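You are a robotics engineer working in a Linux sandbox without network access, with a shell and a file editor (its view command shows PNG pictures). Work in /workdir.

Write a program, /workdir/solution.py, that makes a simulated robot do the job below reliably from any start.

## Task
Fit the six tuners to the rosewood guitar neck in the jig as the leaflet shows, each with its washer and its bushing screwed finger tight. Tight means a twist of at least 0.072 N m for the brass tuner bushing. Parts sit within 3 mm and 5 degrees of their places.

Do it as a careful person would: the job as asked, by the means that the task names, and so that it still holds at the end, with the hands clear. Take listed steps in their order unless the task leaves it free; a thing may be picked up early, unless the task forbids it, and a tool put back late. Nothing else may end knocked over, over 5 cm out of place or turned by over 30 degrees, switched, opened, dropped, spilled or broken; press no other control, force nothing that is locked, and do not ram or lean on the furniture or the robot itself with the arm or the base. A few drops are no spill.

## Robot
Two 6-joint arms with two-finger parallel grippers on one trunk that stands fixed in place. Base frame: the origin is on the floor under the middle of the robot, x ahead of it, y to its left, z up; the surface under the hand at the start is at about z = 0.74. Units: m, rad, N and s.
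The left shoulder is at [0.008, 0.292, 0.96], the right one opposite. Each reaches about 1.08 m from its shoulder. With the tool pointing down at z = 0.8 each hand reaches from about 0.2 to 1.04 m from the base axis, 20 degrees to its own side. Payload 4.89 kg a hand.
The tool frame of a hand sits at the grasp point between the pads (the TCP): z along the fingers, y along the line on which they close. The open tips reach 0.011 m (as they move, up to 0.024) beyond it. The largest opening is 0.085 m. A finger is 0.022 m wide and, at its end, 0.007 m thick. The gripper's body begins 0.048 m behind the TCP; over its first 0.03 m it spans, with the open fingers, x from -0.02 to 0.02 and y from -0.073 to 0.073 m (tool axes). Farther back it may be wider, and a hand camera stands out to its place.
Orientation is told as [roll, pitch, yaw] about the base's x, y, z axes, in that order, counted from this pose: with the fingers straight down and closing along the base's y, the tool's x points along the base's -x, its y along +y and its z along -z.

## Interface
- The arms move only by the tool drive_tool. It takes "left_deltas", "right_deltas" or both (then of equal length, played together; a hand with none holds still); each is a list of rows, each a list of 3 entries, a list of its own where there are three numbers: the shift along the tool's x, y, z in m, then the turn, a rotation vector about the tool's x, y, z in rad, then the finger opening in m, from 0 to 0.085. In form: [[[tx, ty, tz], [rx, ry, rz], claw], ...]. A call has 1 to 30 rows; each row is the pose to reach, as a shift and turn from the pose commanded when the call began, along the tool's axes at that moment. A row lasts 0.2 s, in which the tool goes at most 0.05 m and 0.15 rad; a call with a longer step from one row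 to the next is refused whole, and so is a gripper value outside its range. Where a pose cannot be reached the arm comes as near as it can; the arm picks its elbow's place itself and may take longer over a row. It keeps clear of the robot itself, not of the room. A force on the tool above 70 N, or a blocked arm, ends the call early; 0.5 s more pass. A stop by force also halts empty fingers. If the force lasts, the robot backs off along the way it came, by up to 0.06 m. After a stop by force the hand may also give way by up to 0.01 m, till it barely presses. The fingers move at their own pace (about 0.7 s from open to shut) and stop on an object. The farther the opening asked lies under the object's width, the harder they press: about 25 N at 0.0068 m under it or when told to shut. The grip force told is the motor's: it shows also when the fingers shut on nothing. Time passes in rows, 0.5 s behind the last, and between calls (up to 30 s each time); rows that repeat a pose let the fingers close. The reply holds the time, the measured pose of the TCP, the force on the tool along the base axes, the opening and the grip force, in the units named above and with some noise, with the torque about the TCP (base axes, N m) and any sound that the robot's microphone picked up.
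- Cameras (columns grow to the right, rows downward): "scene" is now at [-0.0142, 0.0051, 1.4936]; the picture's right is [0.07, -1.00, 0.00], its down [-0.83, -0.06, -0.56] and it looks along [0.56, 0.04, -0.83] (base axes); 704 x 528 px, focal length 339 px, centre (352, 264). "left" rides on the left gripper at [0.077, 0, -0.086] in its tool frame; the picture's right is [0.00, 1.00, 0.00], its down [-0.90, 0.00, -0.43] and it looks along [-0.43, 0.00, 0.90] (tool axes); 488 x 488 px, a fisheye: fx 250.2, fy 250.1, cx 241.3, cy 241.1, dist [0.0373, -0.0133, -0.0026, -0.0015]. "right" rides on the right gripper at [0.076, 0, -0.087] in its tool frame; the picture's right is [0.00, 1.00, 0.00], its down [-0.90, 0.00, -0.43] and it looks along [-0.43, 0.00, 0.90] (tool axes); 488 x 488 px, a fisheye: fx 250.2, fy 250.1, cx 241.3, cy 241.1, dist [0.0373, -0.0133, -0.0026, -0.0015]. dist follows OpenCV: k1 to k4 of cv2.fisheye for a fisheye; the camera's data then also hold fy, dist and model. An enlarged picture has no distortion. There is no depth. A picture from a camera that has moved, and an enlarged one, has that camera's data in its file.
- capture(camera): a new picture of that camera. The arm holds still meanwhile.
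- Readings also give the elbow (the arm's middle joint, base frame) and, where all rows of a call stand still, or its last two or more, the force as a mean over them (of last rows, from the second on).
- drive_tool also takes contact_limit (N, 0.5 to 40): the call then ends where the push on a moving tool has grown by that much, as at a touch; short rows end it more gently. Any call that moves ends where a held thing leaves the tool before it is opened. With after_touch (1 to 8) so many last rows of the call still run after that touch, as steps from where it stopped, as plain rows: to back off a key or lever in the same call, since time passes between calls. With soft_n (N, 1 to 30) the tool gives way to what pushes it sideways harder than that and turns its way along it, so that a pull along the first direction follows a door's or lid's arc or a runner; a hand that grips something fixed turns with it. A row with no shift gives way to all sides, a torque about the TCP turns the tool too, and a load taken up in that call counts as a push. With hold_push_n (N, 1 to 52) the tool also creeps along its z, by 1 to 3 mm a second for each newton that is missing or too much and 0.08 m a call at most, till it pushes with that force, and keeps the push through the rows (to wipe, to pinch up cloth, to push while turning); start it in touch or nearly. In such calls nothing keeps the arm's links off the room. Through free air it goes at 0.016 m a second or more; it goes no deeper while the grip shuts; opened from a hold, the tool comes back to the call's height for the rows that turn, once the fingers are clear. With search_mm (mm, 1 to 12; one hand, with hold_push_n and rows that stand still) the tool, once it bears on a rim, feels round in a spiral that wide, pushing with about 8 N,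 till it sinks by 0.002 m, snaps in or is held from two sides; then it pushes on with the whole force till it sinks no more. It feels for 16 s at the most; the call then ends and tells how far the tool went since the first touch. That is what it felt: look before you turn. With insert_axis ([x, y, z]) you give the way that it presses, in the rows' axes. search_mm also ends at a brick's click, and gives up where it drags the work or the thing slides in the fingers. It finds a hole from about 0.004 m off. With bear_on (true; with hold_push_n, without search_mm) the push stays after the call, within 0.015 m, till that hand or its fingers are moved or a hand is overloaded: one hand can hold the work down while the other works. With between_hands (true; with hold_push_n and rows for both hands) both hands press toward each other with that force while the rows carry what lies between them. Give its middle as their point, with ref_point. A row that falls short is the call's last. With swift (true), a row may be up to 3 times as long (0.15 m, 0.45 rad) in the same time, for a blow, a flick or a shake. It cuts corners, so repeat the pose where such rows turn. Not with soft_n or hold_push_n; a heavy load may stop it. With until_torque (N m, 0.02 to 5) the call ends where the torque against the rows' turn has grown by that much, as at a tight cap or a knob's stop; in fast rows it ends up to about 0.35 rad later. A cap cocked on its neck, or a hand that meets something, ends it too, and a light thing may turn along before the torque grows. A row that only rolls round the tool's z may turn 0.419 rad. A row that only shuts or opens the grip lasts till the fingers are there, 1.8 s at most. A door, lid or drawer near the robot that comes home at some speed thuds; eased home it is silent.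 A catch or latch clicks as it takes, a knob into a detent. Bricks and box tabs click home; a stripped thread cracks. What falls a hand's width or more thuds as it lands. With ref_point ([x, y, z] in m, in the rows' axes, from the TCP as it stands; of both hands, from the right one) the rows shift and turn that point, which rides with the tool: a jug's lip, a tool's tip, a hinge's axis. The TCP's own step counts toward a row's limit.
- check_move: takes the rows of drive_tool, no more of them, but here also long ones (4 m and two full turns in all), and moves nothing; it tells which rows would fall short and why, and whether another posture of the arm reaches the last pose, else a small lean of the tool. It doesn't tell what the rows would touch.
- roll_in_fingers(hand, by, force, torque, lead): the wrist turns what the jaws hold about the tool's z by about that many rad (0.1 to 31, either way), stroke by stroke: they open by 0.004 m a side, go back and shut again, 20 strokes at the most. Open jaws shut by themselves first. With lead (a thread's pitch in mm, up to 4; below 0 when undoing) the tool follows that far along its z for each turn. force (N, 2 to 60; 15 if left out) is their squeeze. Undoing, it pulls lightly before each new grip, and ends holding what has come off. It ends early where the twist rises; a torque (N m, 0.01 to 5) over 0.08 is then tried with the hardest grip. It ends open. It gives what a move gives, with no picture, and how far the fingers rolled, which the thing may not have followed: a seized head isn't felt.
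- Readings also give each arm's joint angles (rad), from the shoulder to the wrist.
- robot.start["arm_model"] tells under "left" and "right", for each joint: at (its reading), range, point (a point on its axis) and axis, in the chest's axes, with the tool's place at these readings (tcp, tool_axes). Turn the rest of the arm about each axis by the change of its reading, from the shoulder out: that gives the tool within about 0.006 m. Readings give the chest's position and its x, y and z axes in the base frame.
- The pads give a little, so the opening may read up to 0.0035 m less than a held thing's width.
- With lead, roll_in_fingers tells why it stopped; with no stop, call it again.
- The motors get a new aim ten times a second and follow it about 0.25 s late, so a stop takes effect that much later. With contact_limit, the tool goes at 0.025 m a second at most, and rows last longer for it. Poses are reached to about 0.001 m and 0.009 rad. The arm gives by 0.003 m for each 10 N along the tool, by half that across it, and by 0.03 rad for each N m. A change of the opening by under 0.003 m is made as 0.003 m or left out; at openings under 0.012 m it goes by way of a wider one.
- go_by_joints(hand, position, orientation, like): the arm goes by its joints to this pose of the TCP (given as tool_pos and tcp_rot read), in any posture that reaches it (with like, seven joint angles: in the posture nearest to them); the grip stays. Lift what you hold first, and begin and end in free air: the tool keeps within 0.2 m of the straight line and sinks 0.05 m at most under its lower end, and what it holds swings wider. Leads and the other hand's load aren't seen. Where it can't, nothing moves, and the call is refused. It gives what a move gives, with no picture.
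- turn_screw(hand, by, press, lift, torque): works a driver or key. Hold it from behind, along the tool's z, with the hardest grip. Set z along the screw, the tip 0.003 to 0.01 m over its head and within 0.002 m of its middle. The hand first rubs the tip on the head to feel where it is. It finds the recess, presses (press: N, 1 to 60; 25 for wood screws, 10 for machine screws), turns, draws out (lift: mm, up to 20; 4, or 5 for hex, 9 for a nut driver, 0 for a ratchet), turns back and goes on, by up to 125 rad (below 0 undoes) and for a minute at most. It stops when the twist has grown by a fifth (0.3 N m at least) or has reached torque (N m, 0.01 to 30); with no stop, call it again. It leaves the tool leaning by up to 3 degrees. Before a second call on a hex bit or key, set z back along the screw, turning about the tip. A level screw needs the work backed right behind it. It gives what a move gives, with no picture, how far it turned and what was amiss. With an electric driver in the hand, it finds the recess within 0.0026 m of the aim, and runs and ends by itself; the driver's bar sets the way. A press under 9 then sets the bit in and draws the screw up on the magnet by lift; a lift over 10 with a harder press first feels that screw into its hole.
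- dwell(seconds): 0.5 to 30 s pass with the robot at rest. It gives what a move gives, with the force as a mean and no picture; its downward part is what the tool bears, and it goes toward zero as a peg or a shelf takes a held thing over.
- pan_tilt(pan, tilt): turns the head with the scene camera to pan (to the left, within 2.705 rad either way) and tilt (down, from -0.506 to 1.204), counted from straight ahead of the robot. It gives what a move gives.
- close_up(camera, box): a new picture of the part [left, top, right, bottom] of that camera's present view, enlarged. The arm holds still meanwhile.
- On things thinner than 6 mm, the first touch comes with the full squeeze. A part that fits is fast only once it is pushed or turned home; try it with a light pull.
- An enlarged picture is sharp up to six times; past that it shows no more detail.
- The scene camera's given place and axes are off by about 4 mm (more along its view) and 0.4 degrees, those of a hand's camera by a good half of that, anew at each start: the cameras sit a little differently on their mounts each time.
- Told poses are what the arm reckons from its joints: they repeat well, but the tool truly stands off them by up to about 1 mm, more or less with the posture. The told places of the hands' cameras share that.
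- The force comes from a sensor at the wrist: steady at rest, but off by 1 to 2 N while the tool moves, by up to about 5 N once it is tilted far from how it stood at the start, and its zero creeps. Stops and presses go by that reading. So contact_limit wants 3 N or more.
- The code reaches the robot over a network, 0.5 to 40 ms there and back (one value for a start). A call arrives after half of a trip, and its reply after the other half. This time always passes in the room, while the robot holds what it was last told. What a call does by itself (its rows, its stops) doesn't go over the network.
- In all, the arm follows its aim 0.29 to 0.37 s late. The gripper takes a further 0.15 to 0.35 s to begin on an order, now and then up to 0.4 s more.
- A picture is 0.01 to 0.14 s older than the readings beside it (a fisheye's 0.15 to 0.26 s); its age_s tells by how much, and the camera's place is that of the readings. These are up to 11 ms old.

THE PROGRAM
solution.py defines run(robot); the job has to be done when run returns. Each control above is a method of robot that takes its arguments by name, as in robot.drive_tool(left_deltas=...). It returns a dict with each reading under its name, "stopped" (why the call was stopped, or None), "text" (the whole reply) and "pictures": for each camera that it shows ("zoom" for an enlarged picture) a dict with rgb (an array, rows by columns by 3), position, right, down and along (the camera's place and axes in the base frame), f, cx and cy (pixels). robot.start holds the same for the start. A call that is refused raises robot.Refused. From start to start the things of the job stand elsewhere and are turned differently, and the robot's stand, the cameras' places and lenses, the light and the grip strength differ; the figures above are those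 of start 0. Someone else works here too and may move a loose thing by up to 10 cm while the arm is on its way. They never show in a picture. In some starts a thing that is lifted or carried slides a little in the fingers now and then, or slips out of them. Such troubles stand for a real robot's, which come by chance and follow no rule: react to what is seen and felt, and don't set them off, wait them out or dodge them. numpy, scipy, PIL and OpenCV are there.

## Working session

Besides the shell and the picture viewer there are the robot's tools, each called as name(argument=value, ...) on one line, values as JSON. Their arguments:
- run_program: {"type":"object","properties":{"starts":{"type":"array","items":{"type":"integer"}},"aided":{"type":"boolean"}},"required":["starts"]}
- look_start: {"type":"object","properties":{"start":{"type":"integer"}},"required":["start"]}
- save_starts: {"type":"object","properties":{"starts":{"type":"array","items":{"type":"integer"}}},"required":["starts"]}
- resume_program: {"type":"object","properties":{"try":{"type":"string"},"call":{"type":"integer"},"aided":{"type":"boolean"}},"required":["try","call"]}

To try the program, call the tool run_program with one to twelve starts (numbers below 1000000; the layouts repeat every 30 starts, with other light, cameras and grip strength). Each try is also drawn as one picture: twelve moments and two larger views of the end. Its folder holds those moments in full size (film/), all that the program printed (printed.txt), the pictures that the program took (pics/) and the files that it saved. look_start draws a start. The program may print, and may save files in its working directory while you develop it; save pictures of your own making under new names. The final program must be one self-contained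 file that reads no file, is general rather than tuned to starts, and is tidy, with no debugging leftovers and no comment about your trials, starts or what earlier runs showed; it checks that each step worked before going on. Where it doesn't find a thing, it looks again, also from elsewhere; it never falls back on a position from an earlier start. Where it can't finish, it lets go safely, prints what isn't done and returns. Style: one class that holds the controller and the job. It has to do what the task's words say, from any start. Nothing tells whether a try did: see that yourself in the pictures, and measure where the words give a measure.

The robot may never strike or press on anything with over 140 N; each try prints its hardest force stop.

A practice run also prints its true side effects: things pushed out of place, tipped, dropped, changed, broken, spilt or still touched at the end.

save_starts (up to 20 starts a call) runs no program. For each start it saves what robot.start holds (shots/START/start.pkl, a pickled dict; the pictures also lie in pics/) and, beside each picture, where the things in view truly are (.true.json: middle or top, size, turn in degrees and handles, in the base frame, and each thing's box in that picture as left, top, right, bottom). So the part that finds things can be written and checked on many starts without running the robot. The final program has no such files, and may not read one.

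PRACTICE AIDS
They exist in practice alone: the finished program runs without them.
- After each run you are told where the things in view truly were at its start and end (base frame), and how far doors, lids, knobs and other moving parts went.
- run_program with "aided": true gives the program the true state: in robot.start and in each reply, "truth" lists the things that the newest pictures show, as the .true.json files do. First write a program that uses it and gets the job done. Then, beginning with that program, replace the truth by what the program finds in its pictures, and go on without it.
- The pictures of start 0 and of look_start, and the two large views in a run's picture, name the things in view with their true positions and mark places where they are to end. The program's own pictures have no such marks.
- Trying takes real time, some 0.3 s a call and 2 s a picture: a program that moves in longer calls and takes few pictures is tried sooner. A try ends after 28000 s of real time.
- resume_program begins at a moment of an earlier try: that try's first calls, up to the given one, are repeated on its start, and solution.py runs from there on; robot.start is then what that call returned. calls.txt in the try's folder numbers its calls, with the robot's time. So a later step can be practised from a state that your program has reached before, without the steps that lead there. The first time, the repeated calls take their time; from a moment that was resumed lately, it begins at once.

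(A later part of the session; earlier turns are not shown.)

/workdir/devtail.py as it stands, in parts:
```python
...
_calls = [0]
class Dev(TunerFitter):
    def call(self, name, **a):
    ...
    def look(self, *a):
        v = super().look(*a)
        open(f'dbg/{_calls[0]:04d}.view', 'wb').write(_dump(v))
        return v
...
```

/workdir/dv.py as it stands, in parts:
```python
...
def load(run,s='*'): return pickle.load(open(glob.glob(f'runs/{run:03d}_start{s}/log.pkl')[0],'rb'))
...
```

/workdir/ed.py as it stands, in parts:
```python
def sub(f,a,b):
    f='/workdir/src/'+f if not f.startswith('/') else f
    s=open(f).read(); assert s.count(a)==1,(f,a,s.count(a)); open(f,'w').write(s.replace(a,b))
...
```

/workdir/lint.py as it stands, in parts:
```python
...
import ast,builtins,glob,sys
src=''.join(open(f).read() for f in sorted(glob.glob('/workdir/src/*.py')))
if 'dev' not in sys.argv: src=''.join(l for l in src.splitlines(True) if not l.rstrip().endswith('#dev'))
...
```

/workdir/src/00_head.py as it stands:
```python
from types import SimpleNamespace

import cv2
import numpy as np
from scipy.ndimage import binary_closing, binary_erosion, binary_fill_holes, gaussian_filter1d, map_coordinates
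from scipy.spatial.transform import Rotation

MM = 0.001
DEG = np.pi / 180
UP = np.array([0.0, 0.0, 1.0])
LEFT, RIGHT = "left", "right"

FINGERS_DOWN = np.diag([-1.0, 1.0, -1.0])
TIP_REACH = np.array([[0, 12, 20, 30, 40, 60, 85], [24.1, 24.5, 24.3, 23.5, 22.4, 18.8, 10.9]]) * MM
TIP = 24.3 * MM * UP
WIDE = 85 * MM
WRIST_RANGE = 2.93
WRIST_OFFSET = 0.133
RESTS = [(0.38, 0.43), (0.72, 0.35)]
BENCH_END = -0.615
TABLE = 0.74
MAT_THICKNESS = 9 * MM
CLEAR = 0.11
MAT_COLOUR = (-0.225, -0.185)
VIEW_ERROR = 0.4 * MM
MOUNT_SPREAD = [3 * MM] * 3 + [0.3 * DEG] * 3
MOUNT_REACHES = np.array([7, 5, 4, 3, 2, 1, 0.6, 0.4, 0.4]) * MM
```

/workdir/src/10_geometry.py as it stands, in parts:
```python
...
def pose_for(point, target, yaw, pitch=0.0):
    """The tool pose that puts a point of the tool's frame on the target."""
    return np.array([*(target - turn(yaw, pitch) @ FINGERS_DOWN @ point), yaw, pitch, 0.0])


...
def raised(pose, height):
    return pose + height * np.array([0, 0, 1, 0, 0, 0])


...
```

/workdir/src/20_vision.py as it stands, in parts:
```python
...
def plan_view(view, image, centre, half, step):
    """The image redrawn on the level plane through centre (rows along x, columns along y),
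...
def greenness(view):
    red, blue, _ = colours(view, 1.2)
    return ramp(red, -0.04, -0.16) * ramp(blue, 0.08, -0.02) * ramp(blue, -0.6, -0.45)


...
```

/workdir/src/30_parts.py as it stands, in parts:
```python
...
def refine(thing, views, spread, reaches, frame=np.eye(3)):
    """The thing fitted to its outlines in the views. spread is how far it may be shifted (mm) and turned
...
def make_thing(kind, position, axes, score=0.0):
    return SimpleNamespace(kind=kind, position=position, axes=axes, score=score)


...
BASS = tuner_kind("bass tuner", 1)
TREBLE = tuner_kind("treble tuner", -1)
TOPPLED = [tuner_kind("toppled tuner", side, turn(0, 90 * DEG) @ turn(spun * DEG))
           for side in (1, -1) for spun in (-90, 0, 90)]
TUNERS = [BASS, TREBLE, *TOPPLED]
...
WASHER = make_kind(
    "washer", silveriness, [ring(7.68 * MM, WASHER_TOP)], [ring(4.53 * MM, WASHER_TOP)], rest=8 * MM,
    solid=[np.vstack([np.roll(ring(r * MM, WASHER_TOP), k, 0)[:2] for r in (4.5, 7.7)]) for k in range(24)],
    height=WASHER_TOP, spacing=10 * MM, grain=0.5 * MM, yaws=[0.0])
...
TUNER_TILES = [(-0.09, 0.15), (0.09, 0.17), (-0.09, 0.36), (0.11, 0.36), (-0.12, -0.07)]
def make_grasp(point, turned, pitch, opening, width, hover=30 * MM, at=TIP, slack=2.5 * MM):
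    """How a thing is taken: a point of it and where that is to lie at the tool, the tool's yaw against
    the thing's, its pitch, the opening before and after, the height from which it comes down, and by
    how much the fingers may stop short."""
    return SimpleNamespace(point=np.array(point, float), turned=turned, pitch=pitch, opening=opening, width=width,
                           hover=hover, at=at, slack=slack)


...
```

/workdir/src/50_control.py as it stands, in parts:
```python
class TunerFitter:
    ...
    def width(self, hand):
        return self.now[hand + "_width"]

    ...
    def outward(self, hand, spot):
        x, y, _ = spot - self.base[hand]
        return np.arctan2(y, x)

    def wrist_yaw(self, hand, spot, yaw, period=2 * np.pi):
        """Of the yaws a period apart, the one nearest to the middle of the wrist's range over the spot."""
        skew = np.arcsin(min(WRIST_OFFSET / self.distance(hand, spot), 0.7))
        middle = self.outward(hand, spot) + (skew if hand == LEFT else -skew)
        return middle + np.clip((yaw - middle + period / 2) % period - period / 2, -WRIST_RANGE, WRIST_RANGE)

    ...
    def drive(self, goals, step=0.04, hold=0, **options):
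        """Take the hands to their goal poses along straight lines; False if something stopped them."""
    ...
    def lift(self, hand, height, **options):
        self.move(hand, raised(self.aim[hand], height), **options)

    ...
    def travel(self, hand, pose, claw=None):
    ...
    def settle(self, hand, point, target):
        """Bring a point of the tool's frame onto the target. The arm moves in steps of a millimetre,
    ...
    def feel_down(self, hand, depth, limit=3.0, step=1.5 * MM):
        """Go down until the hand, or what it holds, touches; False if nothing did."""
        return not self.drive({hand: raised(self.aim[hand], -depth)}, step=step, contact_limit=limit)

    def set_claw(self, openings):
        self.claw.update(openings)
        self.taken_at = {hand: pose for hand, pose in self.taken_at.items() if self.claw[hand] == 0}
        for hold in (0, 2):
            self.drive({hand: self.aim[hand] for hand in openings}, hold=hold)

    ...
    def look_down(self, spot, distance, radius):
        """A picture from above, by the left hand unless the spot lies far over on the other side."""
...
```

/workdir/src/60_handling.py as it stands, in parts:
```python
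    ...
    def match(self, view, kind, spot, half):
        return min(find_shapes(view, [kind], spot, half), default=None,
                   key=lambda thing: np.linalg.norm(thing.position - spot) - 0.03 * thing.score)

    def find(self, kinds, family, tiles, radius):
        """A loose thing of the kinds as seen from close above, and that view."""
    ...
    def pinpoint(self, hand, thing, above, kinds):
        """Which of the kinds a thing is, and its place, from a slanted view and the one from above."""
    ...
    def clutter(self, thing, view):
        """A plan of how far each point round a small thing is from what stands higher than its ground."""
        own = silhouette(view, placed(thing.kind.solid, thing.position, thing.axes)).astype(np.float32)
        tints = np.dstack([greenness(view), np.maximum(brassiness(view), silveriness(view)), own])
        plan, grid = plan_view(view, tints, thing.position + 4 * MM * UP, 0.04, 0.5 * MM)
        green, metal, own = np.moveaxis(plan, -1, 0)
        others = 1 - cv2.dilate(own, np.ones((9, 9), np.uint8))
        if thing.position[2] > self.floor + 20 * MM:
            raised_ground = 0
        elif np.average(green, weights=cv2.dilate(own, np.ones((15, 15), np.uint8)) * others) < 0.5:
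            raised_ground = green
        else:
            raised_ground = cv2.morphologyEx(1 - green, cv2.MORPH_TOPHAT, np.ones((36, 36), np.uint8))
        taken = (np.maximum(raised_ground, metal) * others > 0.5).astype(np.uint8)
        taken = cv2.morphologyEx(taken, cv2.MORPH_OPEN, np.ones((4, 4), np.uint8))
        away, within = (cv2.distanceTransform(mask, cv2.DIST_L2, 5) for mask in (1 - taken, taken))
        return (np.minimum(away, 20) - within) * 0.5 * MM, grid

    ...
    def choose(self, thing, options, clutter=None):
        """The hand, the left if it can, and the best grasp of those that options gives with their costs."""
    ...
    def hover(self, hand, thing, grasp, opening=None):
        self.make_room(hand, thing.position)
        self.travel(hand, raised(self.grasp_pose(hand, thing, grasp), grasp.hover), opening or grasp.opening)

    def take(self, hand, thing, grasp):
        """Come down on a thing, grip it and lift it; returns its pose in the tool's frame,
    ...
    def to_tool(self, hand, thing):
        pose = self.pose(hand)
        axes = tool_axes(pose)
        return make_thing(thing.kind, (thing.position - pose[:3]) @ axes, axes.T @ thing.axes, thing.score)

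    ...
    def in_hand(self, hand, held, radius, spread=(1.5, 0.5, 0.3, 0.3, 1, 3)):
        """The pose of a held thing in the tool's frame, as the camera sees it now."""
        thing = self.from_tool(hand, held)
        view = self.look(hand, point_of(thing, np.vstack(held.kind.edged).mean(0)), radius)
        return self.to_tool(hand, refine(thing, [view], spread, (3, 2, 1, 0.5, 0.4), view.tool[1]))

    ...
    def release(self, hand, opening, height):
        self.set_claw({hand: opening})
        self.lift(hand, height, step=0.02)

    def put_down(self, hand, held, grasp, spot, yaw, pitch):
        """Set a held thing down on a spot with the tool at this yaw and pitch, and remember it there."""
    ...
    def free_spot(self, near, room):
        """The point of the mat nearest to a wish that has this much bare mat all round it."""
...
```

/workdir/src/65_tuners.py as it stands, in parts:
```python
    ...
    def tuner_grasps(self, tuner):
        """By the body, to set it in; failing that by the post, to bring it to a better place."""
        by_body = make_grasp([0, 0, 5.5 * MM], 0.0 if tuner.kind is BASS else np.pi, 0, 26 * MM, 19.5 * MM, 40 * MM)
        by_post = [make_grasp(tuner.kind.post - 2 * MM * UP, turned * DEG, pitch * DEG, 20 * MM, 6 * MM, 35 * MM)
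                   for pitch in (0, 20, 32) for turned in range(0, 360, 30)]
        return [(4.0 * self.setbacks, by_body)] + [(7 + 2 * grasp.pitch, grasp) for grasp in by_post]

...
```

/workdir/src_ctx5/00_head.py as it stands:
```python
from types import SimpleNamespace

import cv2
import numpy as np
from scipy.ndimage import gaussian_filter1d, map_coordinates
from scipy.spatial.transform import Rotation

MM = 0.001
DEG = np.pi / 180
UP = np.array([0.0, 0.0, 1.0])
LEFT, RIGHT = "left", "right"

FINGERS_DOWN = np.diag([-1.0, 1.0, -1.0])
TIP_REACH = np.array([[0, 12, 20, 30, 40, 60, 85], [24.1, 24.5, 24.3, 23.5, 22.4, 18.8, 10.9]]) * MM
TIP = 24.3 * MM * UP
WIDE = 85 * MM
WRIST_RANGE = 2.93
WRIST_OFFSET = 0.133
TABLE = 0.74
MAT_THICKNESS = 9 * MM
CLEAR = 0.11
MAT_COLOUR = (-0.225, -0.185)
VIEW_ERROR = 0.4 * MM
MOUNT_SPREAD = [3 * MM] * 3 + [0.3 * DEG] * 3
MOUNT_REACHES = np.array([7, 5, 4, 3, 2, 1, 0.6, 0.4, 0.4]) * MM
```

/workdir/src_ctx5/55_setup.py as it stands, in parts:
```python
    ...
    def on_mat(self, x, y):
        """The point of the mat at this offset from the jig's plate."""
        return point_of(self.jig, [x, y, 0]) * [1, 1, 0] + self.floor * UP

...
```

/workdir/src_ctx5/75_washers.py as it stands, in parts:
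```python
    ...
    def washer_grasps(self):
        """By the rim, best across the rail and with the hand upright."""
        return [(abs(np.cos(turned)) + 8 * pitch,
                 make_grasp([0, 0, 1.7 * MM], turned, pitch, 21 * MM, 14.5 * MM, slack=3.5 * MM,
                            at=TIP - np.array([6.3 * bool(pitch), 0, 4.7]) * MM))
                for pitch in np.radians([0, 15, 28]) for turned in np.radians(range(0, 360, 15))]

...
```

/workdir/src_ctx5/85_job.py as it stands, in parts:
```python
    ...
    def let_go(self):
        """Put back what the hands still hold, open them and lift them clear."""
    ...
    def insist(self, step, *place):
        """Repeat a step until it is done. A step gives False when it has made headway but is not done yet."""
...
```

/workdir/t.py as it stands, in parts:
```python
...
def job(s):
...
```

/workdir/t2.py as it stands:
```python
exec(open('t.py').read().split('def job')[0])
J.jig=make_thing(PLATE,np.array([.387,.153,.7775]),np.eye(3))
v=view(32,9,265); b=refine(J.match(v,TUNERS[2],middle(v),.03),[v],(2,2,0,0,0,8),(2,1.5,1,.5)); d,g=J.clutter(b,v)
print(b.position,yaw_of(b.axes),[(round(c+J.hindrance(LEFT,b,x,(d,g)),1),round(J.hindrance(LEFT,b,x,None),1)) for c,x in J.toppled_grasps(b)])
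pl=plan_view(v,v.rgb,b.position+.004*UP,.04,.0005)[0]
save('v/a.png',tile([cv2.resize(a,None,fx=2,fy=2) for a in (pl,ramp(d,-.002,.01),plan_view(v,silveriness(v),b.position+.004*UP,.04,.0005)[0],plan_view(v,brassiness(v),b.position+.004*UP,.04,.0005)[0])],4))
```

View /workdir/v/a.png

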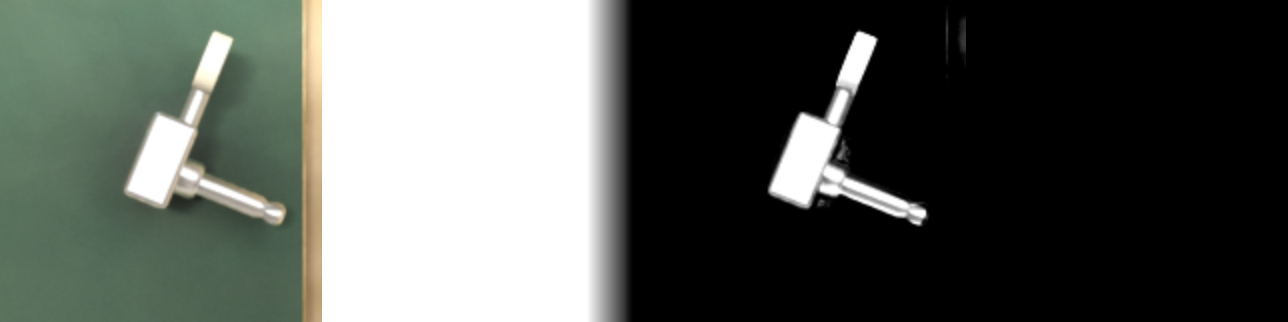

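```bash
cd /workdir; python3 - <<'E'
from ed import *
sub('60_handling.py','''cv2.morphologyEx(1 - green, cv2.MORPH_TOPHAT, np.ones((36, 36), np.uint8))''','''white_tophat(1 - np.pad(green, 20, "edge"), 36)[20:-20, 20:-20]''')
sub('00_head.py','from scipy.ndimage import binary_closing, binary_erosion, binary_fill_holes, gaussian_filter1d, map_coordinates','from scipy import ndimage')
import re,glob
for f in glob.glob('src/*.py'):
    s=open(f).read(); s=re.sub(r'\b(binary_closing|binary_erosion|binary_fill_holes|gaussian_filter1d|map_coordinates|white_tophat)\(',r'ndimage.\1(',s); open(f,'w').write(s)
sub('20_vision.py','''    return np.maximum(brass, ndimage.binary_erosion(ndimage.binary_fill_holes(ndimage.binary_closing(brass > 0.2, iterations=2)), iterations=2))
''','''    filled = ndimage.binary_fill_holes(ndimage.binary_closing(brass > 0.2, iterations=2))
    return np.maximum(brass, ndimage.binary_erosion(filled, iterations=2))
''')
E
python3 t2.py | cut -c1-200
cat > x.py <<'E'
def topple(job):
    rng = np.random.default_rng(int(job.robot.start['right_tool_pos'][0] * 1e4))
    for place in range(6):
        kind = BASS if place < 3 else TREBLE
        try:
            tuner, above = job.find([kind], TUNERS, TUNER_TILES, 0.05)
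            opts = [(rng.random() * 3 + 5 * g.pitch, g) for _, g in job.tuner_grasps(tuner)[1:] if round(g.turned / DEG) % 90 == 0]
            hand, grasp = job.choose(tuner, opts)
            spot = job.free_spot(job.on_mat(rng.uniform(-.14, .1), rng.uniform(.1, .2)), 45 * MM)
            job.hover(hand, tuner, grasp, 60 * MM)
            held = job.take(hand, job.pinpoint(hand, tuner, above, [kind]), grasp)
            pose = pose_for(held.position, spot + 0.06 * UP, job.outward(hand, spot) + rng.uniform(-1.3, 1.3), 65 * DEG + grasp.pitch * .5)
            job.travel(hand, pose); job.release(hand, 30 * MM, 0.06)
            job.seen = [make_thing(TOPPLED[0], spot, np.eye(3))]
            print('dropped', _calls)
        except (LookupError, RuntimeError) as e:
            print('exp', _calls, e); job.let_go()
        try: job.insist(job.fit_tuner, place); print('fitted', place, _calls)
        except RuntimeError as e: print('FAILED', place, e)
def edge_x(view, spot):
    green, grid = plan_view(view, greenness(view), spot, (0.03, 0.025), 0.1 * MM)
    return grid[int(np.percentile((green > 0.5).argmax(0), 35)), 0, 0]
def flat(job):
    rng = np.random.default_rng(int(job.robot.start['right_tool_pos'][0] * 1e4))
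    f = open('flat.txt', 'w'); hand = LEFT; pos = None; k = 0
    def tru(pos):
        t = [t['centre'] for t in job.now.get('truth', []) if 'washer' in t['name'] and np.linalg.norm((t['centre'] - pos)[:2]) < .025]
        return np.round(np.array(t[0]) * 1000) if t else None
    def see(pos):
        job.travel(hand, pose_for(TIP, pos + 0.025 * UP, 0), 40 * MM)
        v = job.look(hand, pos, 0.03); t = job.match(v, WASHER, pos, 0.025)
        if t is None: return None, v
        return refine(t, [v], (2, 2, 0, 0, 0, 0), (2, 1, 0.5)).position, v
    for n in range(14):
      try:
        if pos is None:
            job.fitted.append(make_thing(WASHER, np.zeros(3), np.eye(3))); job.seen = []
            spot = job.free_spot(job.on_mat(-0.14, -0.12), 0.025)
            k += 1
            if k > 5: return
            v = job.look_down(job.on_mat(-0.093, -0.159 - 0.044 * k), 0.2, 0.04); washer = job.match(v, WASHER, job.on_mat(-0.093, -0.159 - 0.044 * k) + .008 * UP, 0.02)
            washer.axes = job.jig.axes
            _, grasp = job.choose(washer, job.washer_grasps(), job.clutter(washer, v))
            job.hover(hand, washer, grasp)
            held = job.take(hand, job.pinpoint(hand, washer, v, [WASHER]), grasp)
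            job.put_down(hand, held, grasp, spot, 0, 0); pos = spot
        inset, gap, yaw, push, deep = rng.choice([1.5, 2.2, 3]) * MM, rng.choice([.4, .9, 1.5]) * MM, rng.choice([0, -np.pi]), rng.choice([3, 6]), rng.choice([4.5, 6]) * MM
        log = []
        for _ in range(4):
            pos, v = see(pos)
            if pos is None: break
            ex = edge_x(v, np.r_[max(pos[0] - 0.02, job.on_mat(-0.165, 0)[0]), pos[1:]] if 0 else np.r_[job.on_mat(-0.165, 0)[0], pos[1:]])
            way = ex + inset - pos[0]; log.append(round(-way * 1000, 1))
            if abs(way) < 0.6 * MM or _ == 3: break
            if way < -0.012: way += 0.005
            job.travel(hand, pose_for(TIP, pos + 0.008 * UP, 0), 3 * MM)
            job.feel_down(hand, 0.012, step=MM)
            job.drive({hand: job.aim[hand] + [way, 0, 0, 0, 0, 0]}, step=0.004, hold=2, hold_push_n=int(push))
            job.aim[hand][2] = job.pose(hand)[2]
            job.lift(hand, 0.015, step=0.004); pos = pos + [way, 0, 0]
        if pos is None: print('lost', log, file=f, flush=True); continue
        t0 = tru(pos)
        tips = np.r_[ex - gap - 11 * MM, pos[1], job.floor - deep]
        yaw = job.wrist_yaw(hand, tips, yaw)
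        job.travel(hand, pose_for(TIP, tips + 0.012 * UP, yaw), 21 * MM); job.settle(hand, TIP, tips + 0.012 * UP)
        touch = job.feel_down(hand, 0.012, step=1.5 * MM); z = job.pose(hand)[2] - TIP[2] - job.floor
        held = job.to_tool(hand, make_thing(WASHER, pos, np.eye(3)))
        job.set_claw({hand: 0.0}); w0 = job.width(hand)
        job.drive({hand: raised(job.aim[hand], 0.03)}, step=0.02, hold=2); job.call('dwell', seconds=3); w1 = job.width(hand)
        ok = w1 > 0.01; ih = job.in_hand(hand, held, 0.015) if ok else None
        job.look(hand, pos, 0.03)
        print(_calls[0], 'inset', round((pos[0] - ex) * 1000, 1), 'gap', gap * 1000, 'yaw', round(yaw, 2), 'push', push, log, 'touch', int(touch), round(z * 1000, 1), 'w', round(w0 * 1000, 1), round(w1 * 1000, 1), 'OK' if ok else 'no', t0, tru(pos),
              (np.round((ih.position - held.position) * 1000, 1), round(ih.score, 2)) if ok else '', file=f, flush=True)
        if ok:
            pos = np.r_[ex + rng.uniform(0.015, 0.035), pos[1], job.floor]
            job.put_down(hand, held, make_grasp([0, 0, 0], 0, 0, 21 * MM, 14.5 * MM), pos, yaw, 0)
        else:
            job.set_claw({hand: 21 * MM}); t = tru(pos)
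            if t is None or t[2] < 746: pos = None
      except (LookupError, RuntimeError) as e:
        print('exp', _calls, e, file=f, flush=True); job.let_go(); pos = None
def _MAIN(job):
    job.insist(job.find_jig); job.insist(job.calibrate_left)
    if round(job.robot.start['right_tool_pos'][0], 3) in WASH: flat(job)
    else: job.insist(job.calibrate_right); topple(job)
E
python3 - <<'E'
import pickle
W=[round(pickle.load(open(f'/workdir/shots/{s}/start.pkl','rb'))['right_tool_pos'][0],3) for s in (0,6,10,15)]
A=[round(pickle.load(open(f'/workdir/shots/{s}/start.pkl','rb'))['right_tool_pos'][0],3) for s in (2,9,22,24,25,26,27,28)]
print(W,A); open('/workdir/x.py','a').write(f'WASH = {W}\n')
E
python3 lint.py; python3 build.py x.py
```

```text
[0.4887 0.383  0.749 ] 1.1897721390539555 [(np.float64(0.0), np.float64(0.0)), (np.float64(1.3), np.float64(0.0)), (np.float64(12.8), np.float64(0.0)), (np.float64(10.0), np.float64(0.0)), (np.float64
[0.64, 0.679, 0.558, 0.47] [0.617, 0.52, 0.385, 0.399, 0.522, 0.526, 0.666, 0.422]
unused: []
long: [775, 927, 1110, 1134, 1141, 1278, 1330]
1553 lines
```

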